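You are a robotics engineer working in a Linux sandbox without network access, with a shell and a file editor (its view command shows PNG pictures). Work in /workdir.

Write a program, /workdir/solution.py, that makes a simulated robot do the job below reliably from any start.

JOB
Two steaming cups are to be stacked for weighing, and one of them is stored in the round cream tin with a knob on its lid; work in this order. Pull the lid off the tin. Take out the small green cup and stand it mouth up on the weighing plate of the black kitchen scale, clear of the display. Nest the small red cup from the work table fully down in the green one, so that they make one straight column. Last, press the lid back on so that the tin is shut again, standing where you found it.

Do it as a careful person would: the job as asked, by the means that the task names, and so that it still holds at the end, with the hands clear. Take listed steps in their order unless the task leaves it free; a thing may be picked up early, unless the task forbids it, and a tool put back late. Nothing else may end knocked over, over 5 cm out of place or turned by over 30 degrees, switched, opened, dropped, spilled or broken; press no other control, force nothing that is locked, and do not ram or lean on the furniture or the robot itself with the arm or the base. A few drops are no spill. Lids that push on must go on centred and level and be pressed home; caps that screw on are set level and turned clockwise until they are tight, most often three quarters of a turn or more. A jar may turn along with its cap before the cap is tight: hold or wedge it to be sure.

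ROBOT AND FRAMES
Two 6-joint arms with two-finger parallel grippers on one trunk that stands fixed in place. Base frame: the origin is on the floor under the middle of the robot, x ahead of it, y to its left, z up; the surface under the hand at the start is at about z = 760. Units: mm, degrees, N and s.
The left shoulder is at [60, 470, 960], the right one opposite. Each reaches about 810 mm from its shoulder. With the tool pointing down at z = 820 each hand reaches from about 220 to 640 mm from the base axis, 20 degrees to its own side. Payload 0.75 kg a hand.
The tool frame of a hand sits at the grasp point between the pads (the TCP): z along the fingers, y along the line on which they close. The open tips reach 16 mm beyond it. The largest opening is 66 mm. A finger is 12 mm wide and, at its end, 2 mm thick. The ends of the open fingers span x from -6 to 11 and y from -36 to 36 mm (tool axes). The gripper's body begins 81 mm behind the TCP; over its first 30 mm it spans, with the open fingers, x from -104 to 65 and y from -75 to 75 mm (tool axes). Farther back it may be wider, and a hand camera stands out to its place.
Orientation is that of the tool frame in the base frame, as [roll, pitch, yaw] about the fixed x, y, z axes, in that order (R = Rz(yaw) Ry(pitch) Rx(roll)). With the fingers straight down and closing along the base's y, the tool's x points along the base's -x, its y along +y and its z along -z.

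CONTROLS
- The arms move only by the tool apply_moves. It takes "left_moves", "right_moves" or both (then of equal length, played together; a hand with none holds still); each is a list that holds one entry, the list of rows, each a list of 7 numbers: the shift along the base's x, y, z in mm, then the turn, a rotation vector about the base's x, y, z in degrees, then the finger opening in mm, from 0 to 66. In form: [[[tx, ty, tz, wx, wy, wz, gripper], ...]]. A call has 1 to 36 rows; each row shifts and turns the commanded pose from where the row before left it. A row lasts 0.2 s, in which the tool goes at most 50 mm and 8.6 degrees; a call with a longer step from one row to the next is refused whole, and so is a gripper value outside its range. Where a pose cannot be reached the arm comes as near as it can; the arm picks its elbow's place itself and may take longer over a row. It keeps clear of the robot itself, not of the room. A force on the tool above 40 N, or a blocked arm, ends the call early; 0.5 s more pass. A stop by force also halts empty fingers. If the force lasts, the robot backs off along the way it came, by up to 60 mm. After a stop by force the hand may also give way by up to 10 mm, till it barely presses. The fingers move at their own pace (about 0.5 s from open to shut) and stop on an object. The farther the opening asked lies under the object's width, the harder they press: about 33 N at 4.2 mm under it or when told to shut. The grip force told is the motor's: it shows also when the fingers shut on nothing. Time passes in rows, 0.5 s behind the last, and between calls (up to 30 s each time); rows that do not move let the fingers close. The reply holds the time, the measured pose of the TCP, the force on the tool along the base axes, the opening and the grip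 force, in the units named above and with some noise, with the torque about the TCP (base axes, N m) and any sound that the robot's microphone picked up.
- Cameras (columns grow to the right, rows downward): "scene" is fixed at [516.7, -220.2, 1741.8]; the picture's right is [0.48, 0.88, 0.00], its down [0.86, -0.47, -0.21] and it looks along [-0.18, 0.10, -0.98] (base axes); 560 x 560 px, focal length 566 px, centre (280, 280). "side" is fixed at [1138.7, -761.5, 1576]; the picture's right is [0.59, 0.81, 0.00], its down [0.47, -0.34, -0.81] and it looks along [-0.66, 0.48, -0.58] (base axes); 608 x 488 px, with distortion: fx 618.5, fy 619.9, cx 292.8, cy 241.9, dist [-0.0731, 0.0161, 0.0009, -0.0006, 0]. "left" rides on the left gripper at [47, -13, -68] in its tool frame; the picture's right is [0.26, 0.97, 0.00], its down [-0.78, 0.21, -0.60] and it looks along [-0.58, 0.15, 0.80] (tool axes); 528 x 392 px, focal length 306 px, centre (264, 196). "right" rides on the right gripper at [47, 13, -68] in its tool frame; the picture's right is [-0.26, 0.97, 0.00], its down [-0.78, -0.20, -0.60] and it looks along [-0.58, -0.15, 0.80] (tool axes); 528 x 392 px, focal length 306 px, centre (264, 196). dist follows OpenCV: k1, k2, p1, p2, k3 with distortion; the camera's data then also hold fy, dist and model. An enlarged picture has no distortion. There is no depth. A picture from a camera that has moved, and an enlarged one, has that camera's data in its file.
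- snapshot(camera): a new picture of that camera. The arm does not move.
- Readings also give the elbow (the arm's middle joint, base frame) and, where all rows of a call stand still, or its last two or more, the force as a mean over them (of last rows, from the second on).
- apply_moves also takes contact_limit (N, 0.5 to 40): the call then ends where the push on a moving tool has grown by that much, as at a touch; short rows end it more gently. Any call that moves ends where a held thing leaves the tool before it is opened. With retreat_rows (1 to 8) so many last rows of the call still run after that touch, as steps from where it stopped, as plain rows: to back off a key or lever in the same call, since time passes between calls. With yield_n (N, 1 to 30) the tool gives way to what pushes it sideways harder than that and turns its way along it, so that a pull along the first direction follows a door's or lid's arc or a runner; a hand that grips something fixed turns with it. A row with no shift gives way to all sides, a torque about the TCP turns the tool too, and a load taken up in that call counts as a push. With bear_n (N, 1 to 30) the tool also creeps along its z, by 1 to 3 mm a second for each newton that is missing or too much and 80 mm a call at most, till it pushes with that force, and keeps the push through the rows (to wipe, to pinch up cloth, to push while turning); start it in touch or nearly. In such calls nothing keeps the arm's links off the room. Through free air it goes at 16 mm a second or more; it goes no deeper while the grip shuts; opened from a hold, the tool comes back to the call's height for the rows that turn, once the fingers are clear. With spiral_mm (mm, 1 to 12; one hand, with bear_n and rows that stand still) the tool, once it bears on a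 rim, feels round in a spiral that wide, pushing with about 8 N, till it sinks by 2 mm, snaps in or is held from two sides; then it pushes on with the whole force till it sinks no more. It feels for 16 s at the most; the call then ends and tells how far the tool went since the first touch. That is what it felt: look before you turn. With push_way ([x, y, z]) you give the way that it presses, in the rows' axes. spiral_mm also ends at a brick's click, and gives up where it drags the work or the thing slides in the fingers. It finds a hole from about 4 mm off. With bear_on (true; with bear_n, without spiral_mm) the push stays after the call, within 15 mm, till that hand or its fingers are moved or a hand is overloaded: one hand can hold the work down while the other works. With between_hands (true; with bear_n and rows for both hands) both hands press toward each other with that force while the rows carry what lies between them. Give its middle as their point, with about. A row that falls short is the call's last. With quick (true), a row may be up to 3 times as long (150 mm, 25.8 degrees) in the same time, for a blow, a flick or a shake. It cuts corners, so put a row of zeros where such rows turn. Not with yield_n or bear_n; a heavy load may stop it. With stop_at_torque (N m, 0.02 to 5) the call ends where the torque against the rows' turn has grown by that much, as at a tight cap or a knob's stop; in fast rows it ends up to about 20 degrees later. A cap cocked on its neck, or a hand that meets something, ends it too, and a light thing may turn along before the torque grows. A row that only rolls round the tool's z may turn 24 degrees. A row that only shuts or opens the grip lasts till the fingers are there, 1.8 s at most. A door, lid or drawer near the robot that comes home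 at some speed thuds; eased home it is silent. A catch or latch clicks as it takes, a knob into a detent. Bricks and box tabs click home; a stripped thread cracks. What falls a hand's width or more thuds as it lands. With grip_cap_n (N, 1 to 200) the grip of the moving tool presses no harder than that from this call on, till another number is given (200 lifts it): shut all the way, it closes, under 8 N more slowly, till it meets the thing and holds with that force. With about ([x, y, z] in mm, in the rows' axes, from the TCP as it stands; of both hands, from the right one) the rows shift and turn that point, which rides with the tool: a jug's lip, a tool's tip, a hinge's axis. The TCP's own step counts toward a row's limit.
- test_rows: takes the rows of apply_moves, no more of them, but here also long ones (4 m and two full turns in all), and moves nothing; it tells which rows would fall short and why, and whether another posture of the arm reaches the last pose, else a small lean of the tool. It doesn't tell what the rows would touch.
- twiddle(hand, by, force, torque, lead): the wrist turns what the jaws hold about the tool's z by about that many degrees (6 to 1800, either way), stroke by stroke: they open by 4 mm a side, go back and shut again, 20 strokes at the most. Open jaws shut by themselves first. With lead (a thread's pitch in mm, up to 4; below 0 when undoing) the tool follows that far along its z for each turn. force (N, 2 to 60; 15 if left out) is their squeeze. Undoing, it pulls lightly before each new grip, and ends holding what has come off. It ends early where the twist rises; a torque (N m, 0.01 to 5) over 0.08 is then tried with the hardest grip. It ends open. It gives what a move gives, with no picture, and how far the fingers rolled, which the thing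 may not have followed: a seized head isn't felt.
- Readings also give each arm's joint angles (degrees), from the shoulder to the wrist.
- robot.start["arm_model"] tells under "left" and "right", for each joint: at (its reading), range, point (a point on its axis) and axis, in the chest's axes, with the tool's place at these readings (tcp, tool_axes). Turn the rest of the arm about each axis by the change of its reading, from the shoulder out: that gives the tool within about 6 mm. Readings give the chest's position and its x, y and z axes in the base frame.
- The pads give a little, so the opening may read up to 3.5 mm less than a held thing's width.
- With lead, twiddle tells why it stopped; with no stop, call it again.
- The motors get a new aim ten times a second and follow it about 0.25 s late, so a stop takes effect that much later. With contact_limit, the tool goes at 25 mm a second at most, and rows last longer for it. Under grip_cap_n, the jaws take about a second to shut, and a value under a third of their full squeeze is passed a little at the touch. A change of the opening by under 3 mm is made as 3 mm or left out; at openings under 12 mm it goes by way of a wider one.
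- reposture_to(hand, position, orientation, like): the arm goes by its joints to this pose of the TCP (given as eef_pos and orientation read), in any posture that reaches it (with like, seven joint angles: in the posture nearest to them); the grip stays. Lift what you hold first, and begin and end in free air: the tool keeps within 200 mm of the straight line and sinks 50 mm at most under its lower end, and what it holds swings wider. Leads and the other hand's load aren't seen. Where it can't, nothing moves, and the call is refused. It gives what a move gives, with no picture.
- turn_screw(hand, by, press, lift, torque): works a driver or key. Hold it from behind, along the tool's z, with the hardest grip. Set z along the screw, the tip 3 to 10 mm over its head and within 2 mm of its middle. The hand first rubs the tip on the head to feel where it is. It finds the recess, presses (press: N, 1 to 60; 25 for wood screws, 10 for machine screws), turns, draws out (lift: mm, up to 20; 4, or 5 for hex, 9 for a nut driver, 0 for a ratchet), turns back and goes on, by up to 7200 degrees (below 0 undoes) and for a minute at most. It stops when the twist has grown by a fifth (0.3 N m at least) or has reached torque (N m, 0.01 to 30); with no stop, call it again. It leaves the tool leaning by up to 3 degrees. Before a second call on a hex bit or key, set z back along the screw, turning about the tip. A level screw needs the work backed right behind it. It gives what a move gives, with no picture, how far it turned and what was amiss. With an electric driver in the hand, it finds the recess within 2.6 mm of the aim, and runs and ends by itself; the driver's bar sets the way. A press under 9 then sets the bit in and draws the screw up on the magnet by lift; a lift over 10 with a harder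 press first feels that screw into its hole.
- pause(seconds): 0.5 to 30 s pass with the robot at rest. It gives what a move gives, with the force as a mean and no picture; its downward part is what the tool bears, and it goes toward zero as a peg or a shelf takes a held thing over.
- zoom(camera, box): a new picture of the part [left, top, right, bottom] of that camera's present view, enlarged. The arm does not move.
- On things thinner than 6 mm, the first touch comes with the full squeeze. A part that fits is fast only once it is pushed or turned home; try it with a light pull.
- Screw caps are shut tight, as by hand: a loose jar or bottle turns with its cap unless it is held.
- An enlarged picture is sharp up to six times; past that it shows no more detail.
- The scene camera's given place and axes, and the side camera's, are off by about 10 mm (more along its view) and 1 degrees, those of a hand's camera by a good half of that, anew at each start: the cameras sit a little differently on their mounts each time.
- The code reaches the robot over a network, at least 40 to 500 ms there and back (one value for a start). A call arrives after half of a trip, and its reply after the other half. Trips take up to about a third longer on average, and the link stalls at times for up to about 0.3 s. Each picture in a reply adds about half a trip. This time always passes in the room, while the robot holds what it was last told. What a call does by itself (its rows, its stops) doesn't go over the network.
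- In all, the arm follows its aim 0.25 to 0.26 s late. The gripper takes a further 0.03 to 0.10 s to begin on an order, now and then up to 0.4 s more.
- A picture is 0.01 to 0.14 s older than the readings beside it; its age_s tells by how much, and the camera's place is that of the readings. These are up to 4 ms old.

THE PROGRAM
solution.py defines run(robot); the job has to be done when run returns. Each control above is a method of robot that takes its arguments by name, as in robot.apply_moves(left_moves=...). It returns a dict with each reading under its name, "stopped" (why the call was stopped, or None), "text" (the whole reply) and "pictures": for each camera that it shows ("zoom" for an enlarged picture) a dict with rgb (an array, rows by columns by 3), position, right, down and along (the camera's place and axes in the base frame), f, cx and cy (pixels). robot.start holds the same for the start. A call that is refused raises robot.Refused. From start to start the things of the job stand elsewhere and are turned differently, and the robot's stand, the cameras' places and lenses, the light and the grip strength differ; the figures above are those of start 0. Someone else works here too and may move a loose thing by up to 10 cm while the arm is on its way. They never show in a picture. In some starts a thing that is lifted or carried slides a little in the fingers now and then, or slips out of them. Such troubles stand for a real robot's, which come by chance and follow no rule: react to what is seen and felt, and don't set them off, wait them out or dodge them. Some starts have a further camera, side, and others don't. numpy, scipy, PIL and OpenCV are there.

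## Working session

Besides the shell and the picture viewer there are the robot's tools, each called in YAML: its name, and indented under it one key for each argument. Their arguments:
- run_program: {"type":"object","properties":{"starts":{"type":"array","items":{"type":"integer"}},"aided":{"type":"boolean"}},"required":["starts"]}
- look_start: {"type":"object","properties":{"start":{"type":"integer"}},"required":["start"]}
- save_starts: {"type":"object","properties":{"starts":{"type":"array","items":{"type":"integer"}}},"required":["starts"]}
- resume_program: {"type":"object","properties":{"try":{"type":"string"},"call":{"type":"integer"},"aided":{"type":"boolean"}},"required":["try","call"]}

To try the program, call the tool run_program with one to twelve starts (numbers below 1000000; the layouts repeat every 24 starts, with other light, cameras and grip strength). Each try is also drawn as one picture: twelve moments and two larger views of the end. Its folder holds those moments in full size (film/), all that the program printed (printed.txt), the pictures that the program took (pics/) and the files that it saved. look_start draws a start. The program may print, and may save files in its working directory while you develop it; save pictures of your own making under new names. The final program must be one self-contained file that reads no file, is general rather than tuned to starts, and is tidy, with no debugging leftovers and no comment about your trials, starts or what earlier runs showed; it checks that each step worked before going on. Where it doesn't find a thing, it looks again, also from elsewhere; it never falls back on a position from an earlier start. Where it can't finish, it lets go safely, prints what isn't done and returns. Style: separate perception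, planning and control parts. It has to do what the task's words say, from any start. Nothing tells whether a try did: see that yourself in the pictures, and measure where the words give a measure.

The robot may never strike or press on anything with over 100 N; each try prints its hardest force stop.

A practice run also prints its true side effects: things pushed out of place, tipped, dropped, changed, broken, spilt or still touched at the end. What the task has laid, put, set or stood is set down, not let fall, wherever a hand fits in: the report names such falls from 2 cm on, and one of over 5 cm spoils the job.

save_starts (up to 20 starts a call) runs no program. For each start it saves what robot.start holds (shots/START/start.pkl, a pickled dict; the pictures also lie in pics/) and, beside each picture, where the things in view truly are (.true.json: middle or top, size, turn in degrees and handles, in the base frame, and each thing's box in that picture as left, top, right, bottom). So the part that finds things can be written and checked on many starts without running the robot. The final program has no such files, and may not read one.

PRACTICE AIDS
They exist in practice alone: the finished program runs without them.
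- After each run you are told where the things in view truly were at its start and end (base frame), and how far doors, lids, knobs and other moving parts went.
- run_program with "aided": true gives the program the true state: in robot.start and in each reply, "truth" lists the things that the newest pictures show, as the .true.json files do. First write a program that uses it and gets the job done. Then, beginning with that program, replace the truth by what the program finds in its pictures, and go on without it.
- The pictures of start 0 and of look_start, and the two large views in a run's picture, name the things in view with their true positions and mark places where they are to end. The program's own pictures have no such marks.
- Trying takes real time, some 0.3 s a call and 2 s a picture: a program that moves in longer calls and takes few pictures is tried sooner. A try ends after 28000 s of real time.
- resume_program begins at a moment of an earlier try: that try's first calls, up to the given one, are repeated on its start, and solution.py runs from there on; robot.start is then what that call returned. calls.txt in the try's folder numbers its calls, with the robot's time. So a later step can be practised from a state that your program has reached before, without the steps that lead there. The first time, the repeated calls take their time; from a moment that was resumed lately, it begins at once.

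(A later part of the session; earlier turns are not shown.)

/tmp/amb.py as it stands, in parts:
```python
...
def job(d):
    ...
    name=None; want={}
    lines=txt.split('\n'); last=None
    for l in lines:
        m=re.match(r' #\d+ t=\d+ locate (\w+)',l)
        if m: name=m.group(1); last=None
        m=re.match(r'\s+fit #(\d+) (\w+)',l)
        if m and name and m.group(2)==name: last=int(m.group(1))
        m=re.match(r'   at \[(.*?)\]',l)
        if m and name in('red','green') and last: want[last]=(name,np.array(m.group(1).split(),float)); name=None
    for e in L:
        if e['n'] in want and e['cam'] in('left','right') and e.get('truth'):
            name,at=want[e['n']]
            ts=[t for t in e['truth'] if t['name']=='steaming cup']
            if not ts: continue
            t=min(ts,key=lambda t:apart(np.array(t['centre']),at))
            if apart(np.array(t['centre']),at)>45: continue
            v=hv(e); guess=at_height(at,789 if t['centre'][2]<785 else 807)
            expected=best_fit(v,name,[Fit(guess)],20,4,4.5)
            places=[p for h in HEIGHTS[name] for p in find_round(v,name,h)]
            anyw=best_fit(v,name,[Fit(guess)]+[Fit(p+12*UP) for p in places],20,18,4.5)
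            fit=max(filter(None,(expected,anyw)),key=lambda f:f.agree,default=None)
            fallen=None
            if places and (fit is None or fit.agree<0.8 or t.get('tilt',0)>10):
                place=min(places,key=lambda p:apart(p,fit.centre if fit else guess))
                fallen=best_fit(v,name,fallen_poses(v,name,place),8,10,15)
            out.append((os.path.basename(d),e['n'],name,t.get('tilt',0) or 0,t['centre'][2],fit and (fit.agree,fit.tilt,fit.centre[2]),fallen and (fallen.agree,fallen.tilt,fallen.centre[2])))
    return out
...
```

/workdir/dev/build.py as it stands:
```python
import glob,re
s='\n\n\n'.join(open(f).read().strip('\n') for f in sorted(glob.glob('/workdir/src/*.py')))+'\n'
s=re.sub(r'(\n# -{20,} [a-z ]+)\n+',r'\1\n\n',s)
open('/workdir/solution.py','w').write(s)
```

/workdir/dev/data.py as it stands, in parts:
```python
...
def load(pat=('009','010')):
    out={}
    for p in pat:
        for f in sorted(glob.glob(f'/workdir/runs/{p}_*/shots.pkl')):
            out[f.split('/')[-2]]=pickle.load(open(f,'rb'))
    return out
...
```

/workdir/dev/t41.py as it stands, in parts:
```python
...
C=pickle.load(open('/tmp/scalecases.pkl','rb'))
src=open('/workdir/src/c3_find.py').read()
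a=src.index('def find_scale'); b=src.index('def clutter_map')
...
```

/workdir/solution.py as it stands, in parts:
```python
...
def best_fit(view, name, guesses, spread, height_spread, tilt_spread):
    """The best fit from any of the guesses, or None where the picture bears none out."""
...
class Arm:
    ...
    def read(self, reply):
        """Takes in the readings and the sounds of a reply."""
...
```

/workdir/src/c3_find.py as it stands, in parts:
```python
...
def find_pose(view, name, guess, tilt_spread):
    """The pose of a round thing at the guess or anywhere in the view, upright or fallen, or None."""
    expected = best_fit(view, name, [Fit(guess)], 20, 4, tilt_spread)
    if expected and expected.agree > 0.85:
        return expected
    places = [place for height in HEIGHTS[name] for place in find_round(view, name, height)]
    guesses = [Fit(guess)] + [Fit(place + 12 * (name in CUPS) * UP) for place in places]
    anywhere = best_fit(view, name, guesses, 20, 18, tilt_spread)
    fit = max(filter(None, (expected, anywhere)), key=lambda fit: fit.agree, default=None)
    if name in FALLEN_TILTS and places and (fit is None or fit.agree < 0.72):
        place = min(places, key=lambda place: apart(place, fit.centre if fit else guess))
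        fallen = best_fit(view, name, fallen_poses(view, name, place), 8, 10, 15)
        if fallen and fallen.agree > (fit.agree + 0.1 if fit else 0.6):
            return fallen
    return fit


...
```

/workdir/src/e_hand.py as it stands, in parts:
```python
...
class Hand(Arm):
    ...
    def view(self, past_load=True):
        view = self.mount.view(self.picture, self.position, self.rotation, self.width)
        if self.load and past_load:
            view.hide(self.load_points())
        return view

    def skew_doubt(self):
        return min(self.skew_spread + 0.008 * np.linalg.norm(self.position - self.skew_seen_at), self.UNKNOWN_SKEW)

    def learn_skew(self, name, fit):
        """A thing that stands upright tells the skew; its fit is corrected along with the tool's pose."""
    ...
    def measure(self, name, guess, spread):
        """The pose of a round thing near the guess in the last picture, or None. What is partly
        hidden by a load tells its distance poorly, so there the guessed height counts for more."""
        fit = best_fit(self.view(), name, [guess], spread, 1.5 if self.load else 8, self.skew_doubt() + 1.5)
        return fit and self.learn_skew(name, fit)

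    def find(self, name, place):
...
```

```bash
cd /workdir && cat > /tmp/amb2.py <<'EOF'
import pickle,numpy as np
R=pickle.load(open('/tmp/amb.pkl','rb'))
f=lambda x: x and '%.2f/%3.0f z%.0f'%x
print('FALLEN truly')
for r in R:
    if r[3]>10: print(r[0],r[1],r[2],'tilt',r[3],'z',r[4],'| up',f(r[5]),'| fallen',f(r[6]))
print('UPRIGHT truly, close')
up=[r for r in R if r[3]<=10]
print(len(up), np.percentile([r[5][0] if r[5] else 0 for r in up],[0,1,5,25,50]))
for r in up:
    if r[5] is None or r[6] and r[6][1]>15 and r[6][0]>r[5][0]-0.02: print(r[0],r[1],r[2],'tilt',r[3],'z',r[4],'| up',f(r[5]),'| fallen',f(r[6]))
EOF
python /tmp/amb2.py
```

```text
FALLEN truly
027_start38 120 red tilt 61 z 783.0 | up None | fallen 0.84/ 60 z786
028_start24 78 green tilt 71 z 783.0 | up None | fallen 0.78/ 73 z786
028_start24 86 green tilt 47 z 783.0 | up None | fallen 0.84/ 45 z793
029_start30 89 green tilt 155 z 784.0 | up None | fallen 0.61/162 z769
029_start30 137 green tilt 155 z 784.0 | up None | fallen 0.78/154 z772
029_start30 281 green tilt 155 z 784.0 | up None | fallen 0.79/154 z772
029_start30 628 green tilt 155 z 784.0 | up None | fallen 0.86/155 z772
029_start30 638 green tilt 155 z 784.0 | up None | fallen 0.64/161 z768
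029_start30 700 green tilt 155 z 784.0 | up None | fallen 0.80/155 z773
029_start30 711 green tilt 155 z 784.0 | up None | fallen 0.64/163 z769
029_start30 889 green tilt 155 z 784.0 | up None | fallen 0.64/163 z767
029_start30 914 green tilt 61 z 783.0 | up None | fallen 0.63/ 60 z788
UPRIGHT truly, close
443 [0.         0.71577778 0.75555556 0.88888889 0.94444444]
024_start12 94 red tilt 0 z 775.0 | up 0.77/  2 z786 | fallen 0.79/ 73 z783
025_start18 105 red tilt 0 z 775.0 | up 0.76/  0 z790 | fallen 0.74/ 77 z787
025_start21 78 green tilt 0 z 793.0 | up 0.76/  1 z813 | fallen 0.78/ 64 z811
027_start36 100 red tilt 0 z 775.0 | up 0.76/  1 z787 | fallen 0.79/ 72 z784
027_start38 174 red tilt 0 z 775.0 | up 0.76/  1 z791 | fallen 0.77/ 79 z788
028_start25 121 red tilt 0 z 775.0 | up 0.79/  3 z789 | fallen 0.79/ 67 z786
028_start25 124 red tilt 0 z 775.0 | up 0.76/  0 z787 | fallen 0.80/ 72 z784
028_start28 85 green tilt 0 z 779.0 | up 0.71/  0 z793 | fallen 0.72/ 49 z791
029_start24 148 red tilt 0 z 775.0 | up 0.72/  1 z788 | fallen 0.76/ 74 z786
029_start30 924 green tilt 0 z 775.0 | up 0.79/  1 z790 | fallen 0.80/ 37 z789
029_start31 87 green tilt 0 z 775.0 | up 0.73/  1 z789 | fallen 0.73/ 48 z787
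029_start31 91 green tilt 0 z 775.0 | up 0.66/  1 z790 | fallen 0.69/ 48 z787
032_start32 132 red tilt 0 z 775.0 | up 0.79/  0 z792 | fallen 0.80/ 69 z790
032_start32 165 red tilt 0 z 775.0 | up 0.76/  0 z793 | fallen 0.77/ 76 z790
034_start49 88 red tilt 0 z 775.0 | up 0.72/  3 z788 | fallen 0.74/ 75 z785
034_start52 90 green tilt 0 z 793.0 | up 0.79/  2 z813 | fallen 0.84/ 50 z811
034_start52 153 red tilt 0 z 793.0 | up None | fallen 0.81/ 26 z829
034_start52 184 red tilt 0 z 793.0 | up None | fallen 0.83/ 26 z829
038_start209 95 red tilt 0 z 775.0 | up 0.74/  1 z788 | fallen 0.74/ 78 z785
038_start57 113 red tilt 0 z 775.0 | up 0.79/  0 z791 | fallen 0.86/ 42 z790
041_start63 100 red tilt 0 z 775.0 | up 0.69/  0 z792 | fallen 0.69/ 79 z789
042_start66 94 red tilt 0 z 775.0 | up 0.76/  0 z789 | fallen 0.74/ 77 z786
042_start68 86 red tilt 0 z 775.0 | up 0.79/  1 z792 | fallen 0.78/ 70 z789
042_start69 78 green tilt 0 z 793.0 | up 0.74/  2 z815 | fallen 0.78/ 64 z812
042_start69 127 green tilt 0 z 793.0 | up 0.74/  0 z816 | fallen 0.78/ 66 z813
042_start73 92 red tilt 0 z 775.0 | up 0.73/  1 z787 | fallen 0.78/ 74 z785
042_start85 82 green tilt 0 z 793.0 | up 0.78/  1 z810 | fallen 0.81/ 62 z808
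```

```bash
cd /workdir && sed -e "s/name in('red','green') and last/name=='lid' and last/" -e "s/t\['name'\]=='steaming cup'/t['name']=='lid'/" -e "s/guess=at_height(at,789 if t\['centre'\]\[2\]<785 else 807)/guess=at.copy()/" -e "s/Fit(p+12\*UP)/Fit(p)/" -e "s#/tmp/amb.pkl#/tmp/ambl.pkl#" -e "s/>45: continue/>80: continue/" /tmp/amb.py > /tmp/ambl.py && timeout 560 python /tmp/ambl.py && sed -e "s#/tmp/amb.pkl#/tmp/ambl.pkl#" -e "s/r\[3\]>10/r[3]>3/" -e "s/r\[3\]<=10/r[3]<=3/" /tmp/amb2.py > /tmp/ambl2.py && python /tmp/ambl2.py
```

```text
558
FALLEN truly
030_start32 215 lid tilt 52 z 825.0 | up None | fallen 0.85/ 52 z835
030_start32 279 lid tilt 52 z 825.0 | up None | fallen 0.78/ 52 z835
030_start32 287 lid tilt 52 z 825.0 | up None | fallen 0.86/ 52 z836
030_start32 406 lid tilt 52 z 825.0 | up None | fallen 0.75/ 52 z836
030_start32 1308 lid tilt 52 z 825.0 | up None | fallen 0.81/ 54 z838
031_start32 38 lid tilt 52 z 825.0 | up None | fallen 0.86/ 52 z836
031_start32 42 lid tilt 52 z 825.0 | up None | fallen 0.83/ 52 z836
031_start32 47 lid tilt 52 z 825.0 | up None | fallen 0.83/ 52 z836
031_start32 51 lid tilt 52 z 825.0 | up None | fallen 0.78/ 52 z836
031_start32 56 lid tilt 52 z 825.0 | up None | fallen 0.75/ 52 z836
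031_start32 60 lid tilt 52 z 825.0 | up None | fallen 0.81/ 52 z836
031_start32 65 lid tilt 52 z 825.0 | up None | fallen 0.78/ 52 z836
031_start32 69 lid tilt 52 z 825.0 | up None | fallen 0.75/ 52 z836
031_start32 74 lid tilt 52 z 825.0 | up None | fallen 0.83/ 52 z836
031_start32 78 lid tilt 52 z 825.0 | up None | fallen 0.81/ 52 z836
031_start32 83 lid tilt 52 z 825.0 | up None | fallen 0.78/ 52 z836
031_start32 87 lid tilt 52 z 825.0 | up None | fallen 0.75/ 52 z836
031_start32 92 lid tilt 52 z 825.0 | up None | fallen 0.82/ 52 z836
031_start32 96 lid tilt 52 z 825.0 | up None | fallen 0.86/ 52 z836
031_start32 101 lid tilt 52 z 825.0 | up None | fallen 0.81/ 52 z836
031_start32 105 lid tilt 52 z 825.0 | up None | fallen 0.83/ 52 z836
031_start32 110 lid tilt 52 z 825.0 | up None | fallen 0.81/ 52 z836
031_start32 114 lid tilt 52 z 825.0 | up None | fallen 0.84/ 52 z836
031_start32 119 lid tilt 52 z 825.0 | up None | fallen 0.86/ 52 z836
031_start32 123 lid tilt 52 z 825.0 | up None | fallen 0.86/ 52 z836
031_start32 128 lid tilt 52 z 825.0 | up None | fallen 0.75/ 52 z836
031_start32 132 lid tilt 52 z 825.0 | up None | fallen 0.78/ 52 z836
031_start32 137 lid tilt 52 z 825.0 | up None | fallen 0.86/ 52 z835
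031_start32 141 lid tilt 52 z 825.0 | up None | fallen 0.81/ 52 z836
031_start32 146 lid tilt 52 z 825.0 | up None | fallen 0.78/ 52 z836
031_start32 150 lid tilt 52 z 825.0 | up None | fallen 0.81/ 52 z835
031_start32 155 lid tilt 52 z 825.0 | up None | fallen 0.81/ 52 z836
031_start32 159 lid tilt 52 z 825.0 | up None | fallen 0.75/ 52 z836
031_start32 164 lid tilt 52 z 825.0 | up None | fallen 0.81/ 52 z836
031_start32 168 lid tilt 52 z 825.0 | up None | fallen 0.81/ 52 z836
031_start32 173 lid tilt 52 z 825.0 | up None | fallen 0.81/ 52 z836
031_start32 177 lid tilt 52 z 825.0 | up None | fallen 0.83/ 52 z835
031_start32 182 lid tilt 52 z 825.0 | up None | fallen 0.83/ 52 z836
031_start32 186 lid tilt 52 z 825.0 | up None | fallen 0.84/ 52 z836
031_start32 191 lid tilt 52 z 825.0 | up None | fallen 0.81/ 52 z835
031_start32 195 lid tilt 52 z 825.0 | up None | fallen 0.81/ 52 z836
031_start32 200 lid tilt 52 z 825.0 | up None | fallen 0.81/ 52 z836
031_start32 204 lid tilt 52 z 825.0 | up None | fallen 0.85/ 52 z836
031_start32 209 lid tilt 52 z 825.0 | up None | fallen 0.81/ 52 z836
031_start32 213 lid tilt 52 z 825.0 | up None | fallen 0.72/ 52 z836
031_start32 220 lid tilt 52 z 825.0 | up None | fallen 0.83/ 52 z836
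031_start32 224 lid tilt 52 z 825.0 | up None | fallen 0.78/ 52 z836
031_start32 229 lid tilt 52 z 825.0 | up None | fallen 0.84/ 52 z836
031_start32 233 lid tilt 52 z 825.0 | up None | fallen 0.81/ 52 z835
031_start32 238 lid tilt 52 z 825.0 | up None | fallen 0.78/ 52 z836
031_start32 242 lid tilt 52 z 825.0 | up None | fallen 0.75/ 52 z836
031_start32 247 lid tilt 52 z 825.0 | up None | fallen 0.78/ 52 z836
031_start32 251 lid tilt 52 z 825.0 | up None | fallen 0.78/ 52 z836
031_start32 256 lid tilt 52 z 825.0 | up None | fallen 0.81/ 52 z836
031_start32 260 lid tilt 52 z 825.0 | up None | fallen 0.83/ 52 z836
031_start32 265 lid tilt 52 z 825.0 | up None | fallen 0.78/ 52 z836
031_start32 269 lid tilt 52 z 825.0 | up None | fallen 0.83/ 52 z836
031_start32 274 lid tilt 52 z 825.0 | up None | fallen 0.78/ 52 z836
031_start32 278 lid tilt 52 z 825.0 | up None | fallen 0.75/ 52 z836
031_start32 283 lid tilt 52 z 825.0 | up None | fallen 0.83/ 52 z836
031_start32 287 lid tilt 52 z 825.0 | up None | fallen 0.83/ 52 z836
031_start32 292 lid tilt 52 z 825.0 | up None | fallen 0.78/ 52 z836
031_start32 296 lid tilt 52 z 825.0 | up None | fallen 0.72/ 52 z836
031_start32 301 lid tilt 52 z 825.0 | up None | fallen 0.83/ 52 z835
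031_start32 305 lid tilt 52 z 825.0 | up None | fallen 0.83/ 52 z836
031_start32 310 lid tilt 52 z 825.0 | up None | fallen 0.83/ 52 z836
031_start32 314 lid tilt 52 z 825.0 | up None | fallen 0.81/ 52 z836
031_start32 319 lid tilt 52 z 825.0 | up None | fallen 0.83/ 52 z836
031_start32 323 lid tilt 52 z 825.0 | up None | fallen 0.78/ 52 z835
031_start32 328 lid tilt 52 z 825.0 | up None | fallen 0.72/ 52 z836
031_start32 332 lid tilt 52 z 825.0 | up None | fallen 0.79/ 52 z836
031_start32 337 lid tilt 52 z 825.0 | up None | fallen 0.81/ 52 z836
031_start32 341 lid tilt 52 z 825.0 | up None | fallen 0.84/ 52 z836
031_start32 346 lid tilt 52 z 825.0 | up None | fallen 0.78/ 52 z835
031_start32 350 lid tilt 52 z 825.0 | up None | fallen 0.86/ 52 z836
031_start32 355 lid tilt 52 z 825.0 | up None | fallen 0.83/ 52 z836
031_start32 359 lid tilt 52 z 825.0 | up None | fallen 0.78/ 52 z836
031_start32 364 lid tilt 52 z 825.0 | up None | fallen 0.81/ 52 z836
031_start32 368 lid tilt 52 z 825.0 | up None | fallen 0.72/ 52 z836
031_start32 373 lid tilt 52 z 825.0 | up None | fallen 0.83/ 52 z836
031_start32 377 lid tilt 52 z 825.0 | up None | fallen 0.83/ 52 z836
031_start32 382 lid tilt 52 z 825.0 | up None | fallen 0.78/ 52 z836
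031_start32 386 lid tilt 52 z 825.0 | up None | fallen 0.75/ 52 z836
031_start33 42 lid tilt 49 z 824.0 | up None | fallen 0.81/ 49 z836
031_start33 46 lid tilt 49 z 824.0 | up None | fallen 0.80/ 49 z836
031_start39 38 lid tilt 57 z 827.0 | up None | fallen None
031_start39 48 lid tilt 57 z 827.0 | up None | fallen 0.83/ 57 z837
031_start39 64 lid tilt 46 z 822.0 | up None | fallen 0.85/ 46 z835
031_start39 74 lid tilt 46 z 822.0 | up None | fallen 0.89/ 46 z835
032_start32 38 lid tilt 51 z 825.0 | up None | fallen 0.82/ 51 z836
032_start32 40 lid tilt 51 z 825.0 | up None | fallen 0.78/ 51 z836
032_start39 38 lid tilt 56 z 827.0 | up None | fallen 0.75/ 56 z837
032_start39 40 lid tilt 56 z 827.0 | up None | fallen 0.83/ 57 z837
032_start43 36 lid tilt 48 z 824.0 | up None | fallen 0.76/ 48 z835
032_start43 38 lid tilt 48 z 824.0 | up None | fallen 0.75/ 48 z835
033_start46 159 lid tilt 12 z 857.0 | up None | fallen 0.85/ 12 z874
033_start46 161 lid tilt 12 z 857.0 | up None | fallen 0.90/ 12 z874
033_start47 161 lid tilt 55 z 827.0 | up None | fallen 0.67/ 54 z835
033_start47 163 lid tilt 55 z 827.0 | up None | fallen 0.67/ 54 z834
UPRIGHT truly, close
459 [0.55       0.625      0.68333333 0.75219298 0.8       ]
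```

```bash
cd /workdir && python - <<'EOF'
def sub(p,a,b):
    s=open(p).read(); assert s.count(a)==1,(p,a,s.count(a)); open(p,'w').write(s.replace(a,b))
sub('src/c3_find.py',"(fit is None or fit.agree < 0.72)","(fit is None or fit.agree < 0.62)")
sub('src/c3_find.py',"(fit.agree + 0.1 if fit else 0.6)","(fit.agree + 0.15 if fit else 0.6)")
sub('src/e_hand.py','''so there the guessed height counts for more."""
        fit = best_fit(self.view(), name, [guess], spread, 1.5 if self.load else 8, self.skew_doubt() + 1.5)
        return fit and self.learn_skew(name, fit)
''','''so there the guessed height is tried first."""
        for height_spread in (1.5, 8) if self.load else (8,):
            fit = best_fit(self.view(), name, [guess], spread, height_spread, self.skew_doubt() + 1.5)
            if fit:
                return self.learn_skew(name, fit)
        return None
''')
EOF
python dev/build.py; cp solution.py dev/final_v2.py; wc -l solution.py; python -m pyflakes solution.py 2>&1 | head; grep -n "truth\|open(\|pickle" solution.py; python -c "import solution"; cat src/d1_plan.py
```

```text
1539 solution.py
python3.13: No module named pyflakes


# ------------------------------------------------------------------ planning

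class Kinematics:
    """Forward and inverse kinematics of one arm, from the robot's own model of it."""

    def __init__(self, model, chest):
        self.joints = [i for i, axis in enumerate(model["axis"]) if np.linalg.norm(axis) > 0.5]
        self.zero = np.array(model["at"])[self.joints]
        self.points = np.array(model["point"])[self.joints] + chest
        self.axes = unit(np.array(model["axis"])[self.joints])
        self.tcp = np.array(model["tcp"]) + chest
        self.tool = Rotation.from_matrix(np.array(model["tool_axes"]).T).as_matrix()
        self.shoulder = self.points[1]

    def forward(self, q):
        """The tool's position and rotation at the joint angles, and the Jacobian there."""
        rotation, shift, axes, points = np.eye(3), np.zeros(3), [], []
        for axis, point, angle in zip(self.axes, self.points, q - self.zero):
            axes.append(rotation @ axis)
            points.append(rotation @ point + shift)
            step = turn(axis * angle)
            shift = shift + rotation @ (point - step @ point)
            rotation = rotation @ step
        position, axes = rotation @ self.tcp + shift, np.array(axes)
        jacobian = np.vstack([np.cross(axes, position - np.array(points)).T, axes.T])
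        return position, rotation @ self.tool, jacobian

    def inverse(self, position, rotation, q):
        """The joint angles for a tool pose, in the posture nearest to q."""
        q = np.array(q, float)
        for _ in range(25):
            at, facing, jacobian = self.forward(q)
            error = np.r_[position - at, cv2.Rodrigues(rotation @ facing.T)[0].ravel()]
            step = np.degrees(np.linalg.solve(jacobian, error))
            q += step / max(1.0, np.abs(step).max() / 12)
            if np.abs(step).max() < 2e-3:
                break
        return q

    def heading(self, point):
        """The level frame whose x points from the shoulder to the point."""
        away = np.asarray(point)[:2] - self.shoulder[:2]
        return turn(UP * np.degrees(np.arctan2(away[1], away[0])))

    def facing(self, point, lean=0.0, spin=0.0):
        """Tool orientation at a point: closing across the arm, leaning outward, spun about its axis."""
        return self.heading(point) @ turn([0, -lean, 0]) @ turn(UP * spin) @ TOOL_DOWN

    def strain(self, position, rotation):
        """Below 1 where the arm holds the pose well, neither stretched nor with a straight wrist."""
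        wrist = position - WRIST * rotation[:, 2]
        reach, height = apart(wrist, self.shoulder), wrist[2] - self.shoulder[2]
        span = np.hypot(reach, height)
        pitch = np.arccos(min(span / (2 * LINK), 1)) - np.arctan2(height, reach)
        bend = rotation[:, 2] @ self.heading(wrist) @ [-np.sin(pitch), 0, -np.cos(pitch)]
        return max(1 + (span - EASY_REACH) / 90, 1 + (0.27 - bend) / 0.3, 1 + (200 - reach) / 60, 0)

    def within_reach(self, position, rotation):
        """The position, drawn toward the shoulder if the stretched arm would fall short of it."""
        wrist = position - WRIST * rotation[:, 2] - self.shoulder
        spare = np.sqrt(max(FULL_REACH ** 2 - wrist[2] ** 2, 0)) - np.linalg.norm(wrist[:2])
        return position + min(spare, 0) * unit(wrist * FLAT)


class Pinch:
    """A hold on a cup's wall, with one finger inside the cup and one outside."""

    OPENING = 20.0

    def __init__(self, kin, cup, spin, side, tilt):
        around = kin.heading(cup) @ turn(UP * spin)
        self.side, self.tilt = side, tilt
        self.outward = side * around[:, 1]
        self.rotation = around @ turn([-side * tilt, 0, 0]) @ TOOL_DOWN
        self.inset = 0.0

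    def pose(self, cup, depth, back=0.0):
        """The tool's pose with the fingertips depth below the rim, drawn back along the fingers."""
        radius = CUP_RADIUS - self.inset - depth * np.tan(np.radians(CUP_SLOPE))
        tips, leaning = radius * self.outward - depth * UP, tilt_to(cup.rest_axis)
        return cup.centre + leaning @ (tips - self.rotation @ (FINGERTIP + back * UP)), leaning @ self.rotation

    def held(self, depth):
        """The centre and axis in the tool frame of a cup that has settled against the pads."""
        axis = turn([-self.side * CUP_SLOPE, 0, 0]) @ -UP
        across = turn([-self.side * CUP_SLOPE, 0, 0]) @ [0, -self.side * (CUP_RADIUS - 2.5), 0]
        return FINGERTIP - UP * depth / np.cos(np.radians(CUP_SLOPE)) + across, axis


HOVER = 35.0
SPINS = (0, 20, -20, 40, -40, 60, -60, 85, -85)
GRIPPER = np.array([[x, y, -81] for x in range(-104, 66, 28) for y in range(-75, 76, 25)] + [[70, 0, -68]]
                   + [[x * depth, y * half, z] for x in (-1, 1) for y in (-1, 1)
                      for depth, half, z in ((6, 12, 8), (12, 20, -5), (18, 31, -27), (28, 37, -52))])


def pose_cost(kin, pose, things, own):
    """Below 1 where the arm reaches a pose well and the gripper stays clear of the table and of
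    the things, but for those that stand at the place own."""
    position, rotation = pose
    points = position + GRIPPER @ rotation.T
    overlap = TABLE + 6 - points[:, 2].min()
    for name, place in things.items():
        if apart(place, own) > RADII[name]:
            inside = np.minimum(RADII[name] - apart(points, place), place[2] - points[:, 2])
            overlap = max(overlap, inside.max() + 10)
    twist = np.abs(turn_vector(kin.facing(position).T @ rotation)[2])
    return max(kin.strain(position, rotation) * 0.97, 0.6) + 0.0003 * twist + (overlap > 0) * (0.5 + overlap / 20)


def standing_cost(kin, pose, things, own):
    """The cost of a pose and of hovering over it."""
    return max(pose_cost(kin, pose, things, own), 0.97 * kin.strain(pose[0] + HOVER * UP, pose[1]))


def plan_pinch(kin, cup, things, target=None):
    """The best pinch on a cup, as (cost, pinch); with a target, it also has to stand the cup there.
    In the tin the fingers stand upright at the widest gap; elsewhere they lie along the cup's wall."""
    from_tin = (cup.centre - things["tin"]) * FLAT
    in_tin = np.linalg.norm(from_tin) < TIN_RADIUS
    plans = []
    for side in (1, -1):
        onward = 0.0 if target is None else min(
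            standing_cost(kin, Pinch(kin, target, spin, side, CUP_SLOPE).pose(Fit(target), 14), things, target)
            for spin in SPINS)
        for tilt in (0,) if in_tin else (CUP_SLOPE, 28, 34, 0):
            for spin in SPINS:
                pinch = Pinch(kin, cup.centre, spin, side, tilt)
                if in_tin:
                    toward_wall = from_tin @ pinch.outward
                    pinch.inset = float(np.clip(7.5 + 0.5 * toward_wall, 0, 7.5))
                    take = pose_cost(kin, pinch.pose(cup, -HOVER), things, cup.centre) + max(toward_wall - 6, 0)
                    dislike = 0.03 * toward_wall
                else:
                    pose = pinch.pose(cup, 10)
                    take = standing_cost(kin, pose, things, cup.centre)
                    dislike = 0.1 * (tilt != CUP_SLOPE) + abs(tilt - CUP_SLOPE) / 80 + 0.3 * pose[1][2, 2]
                cost = max(take, onward)
                plans.append((100 * max(cost - 1, 0) + take + 0.3 * onward + dislike, cost, pinch))
    return min(plans, key=lambda plan: plan[0])[1:]


def plan_knob_hold(kin, lid, things):
    """The tool rotation for the lid's knob. For a leaning lid the tool leans about half as far,
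    and so about as far the other way when it sets the lid down."""
    if lid.tilt < UPRIGHT:
        return kin.facing(lid.centre)
    hinge = unit(np.cross(UP, lid.axis))
    level = [np.array([np.cross(across, -UP), across, -UP]).T for across in (hinge, -hinge)]
    options = [(turn(hinge * share * lid.tilt) @ rotation, share) for rotation in level for share in (0.3, 0.5, 0.7)]
    return min(options, key=lambda option: pose_cost(kin, (lid.centre, option[0]), things, lid.centre)
               + abs(option[1] - 0.5))[0]


def plan_tipping(kin, cup, things):
    """For a cup on its side: the tool rotation, and the places before and after a push at the top of
    its rim, which tips it onto its foot."""
    top, tin = cup.centre + CUP_RADIUS * unit(UP - cup.axis * cup.axis[2]), things["tin"]
    path = [top + ahead * unit(cup.axis * FLAT) - 10 * UP for ahead in (15, -26)]
    in_tin = apart(top, tin) < TIN_RADIUS
    if in_tin:
        path = [tips - max(apart(tips, tin) - TIN_RADIUS + 22, 0) * unit((tips - tin) * FLAT) for tips in path]
    options = [(turn(lean * about) @ kin.facing(top, spin=spin), lean) for spin in SPINS
               for lean in ((0,) if in_tin else (0, 12, 24)) for about in CIRCLE[::15 if lean else 120]]
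    rotation = min(options, key=lambda option: option[1] / 150 + max(
        pose_cost(kin, (tips - option[0] @ FINGERTIP, option[0]), things, top) for tips in path))[0]
    return rotation, *(tips - rotation @ FINGERTIP for tips in path)


def plan_turn_over(kin, cup, things):
    """For a cup that lies mouth down: two leaning tool rotations, one to grip it across its foot
    and one, with the other side of the hand down, that lays it on its side."""
    def best(leans, spin, point):
        options = [(kin.heading(point) @ turn(UP * swing) @ turn([0, -lean, 0]) @ turn(UP * spin) @ TOOL_DOWN, lean)
                   for swing in range(-120, 121, 15) for lean in leans]
        return min(options, key=lambda option: pose_cost(kin, (point, option[0]), things, point) - option[1] / 100)

    grip, lean = best((35, 40, 45), 0, cup.centre + 24 * UP)
    return grip, best((85 - lean,), 180, cup.centre + 42 * UP)[0]


def lies_on_table(lid):
    return lid.centre[2] < TABLE + LID_HEIGHT + 9 and lid.tilt < UPRIGHT


def least_lean(kin, point, back=0.0):
    """The tool pose that points at a point from a distance, leaning outward no more than it must."""
    for lean in range(0, 41, 5):
        rotation = kin.facing(point, lean)
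        position = point - rotation @ (back * UP)
        if np.linalg.norm(position - WRIST * rotation[:, 2] - kin.shoulder) < EASY_REACH - 15:
            break
    return position, rotation
```

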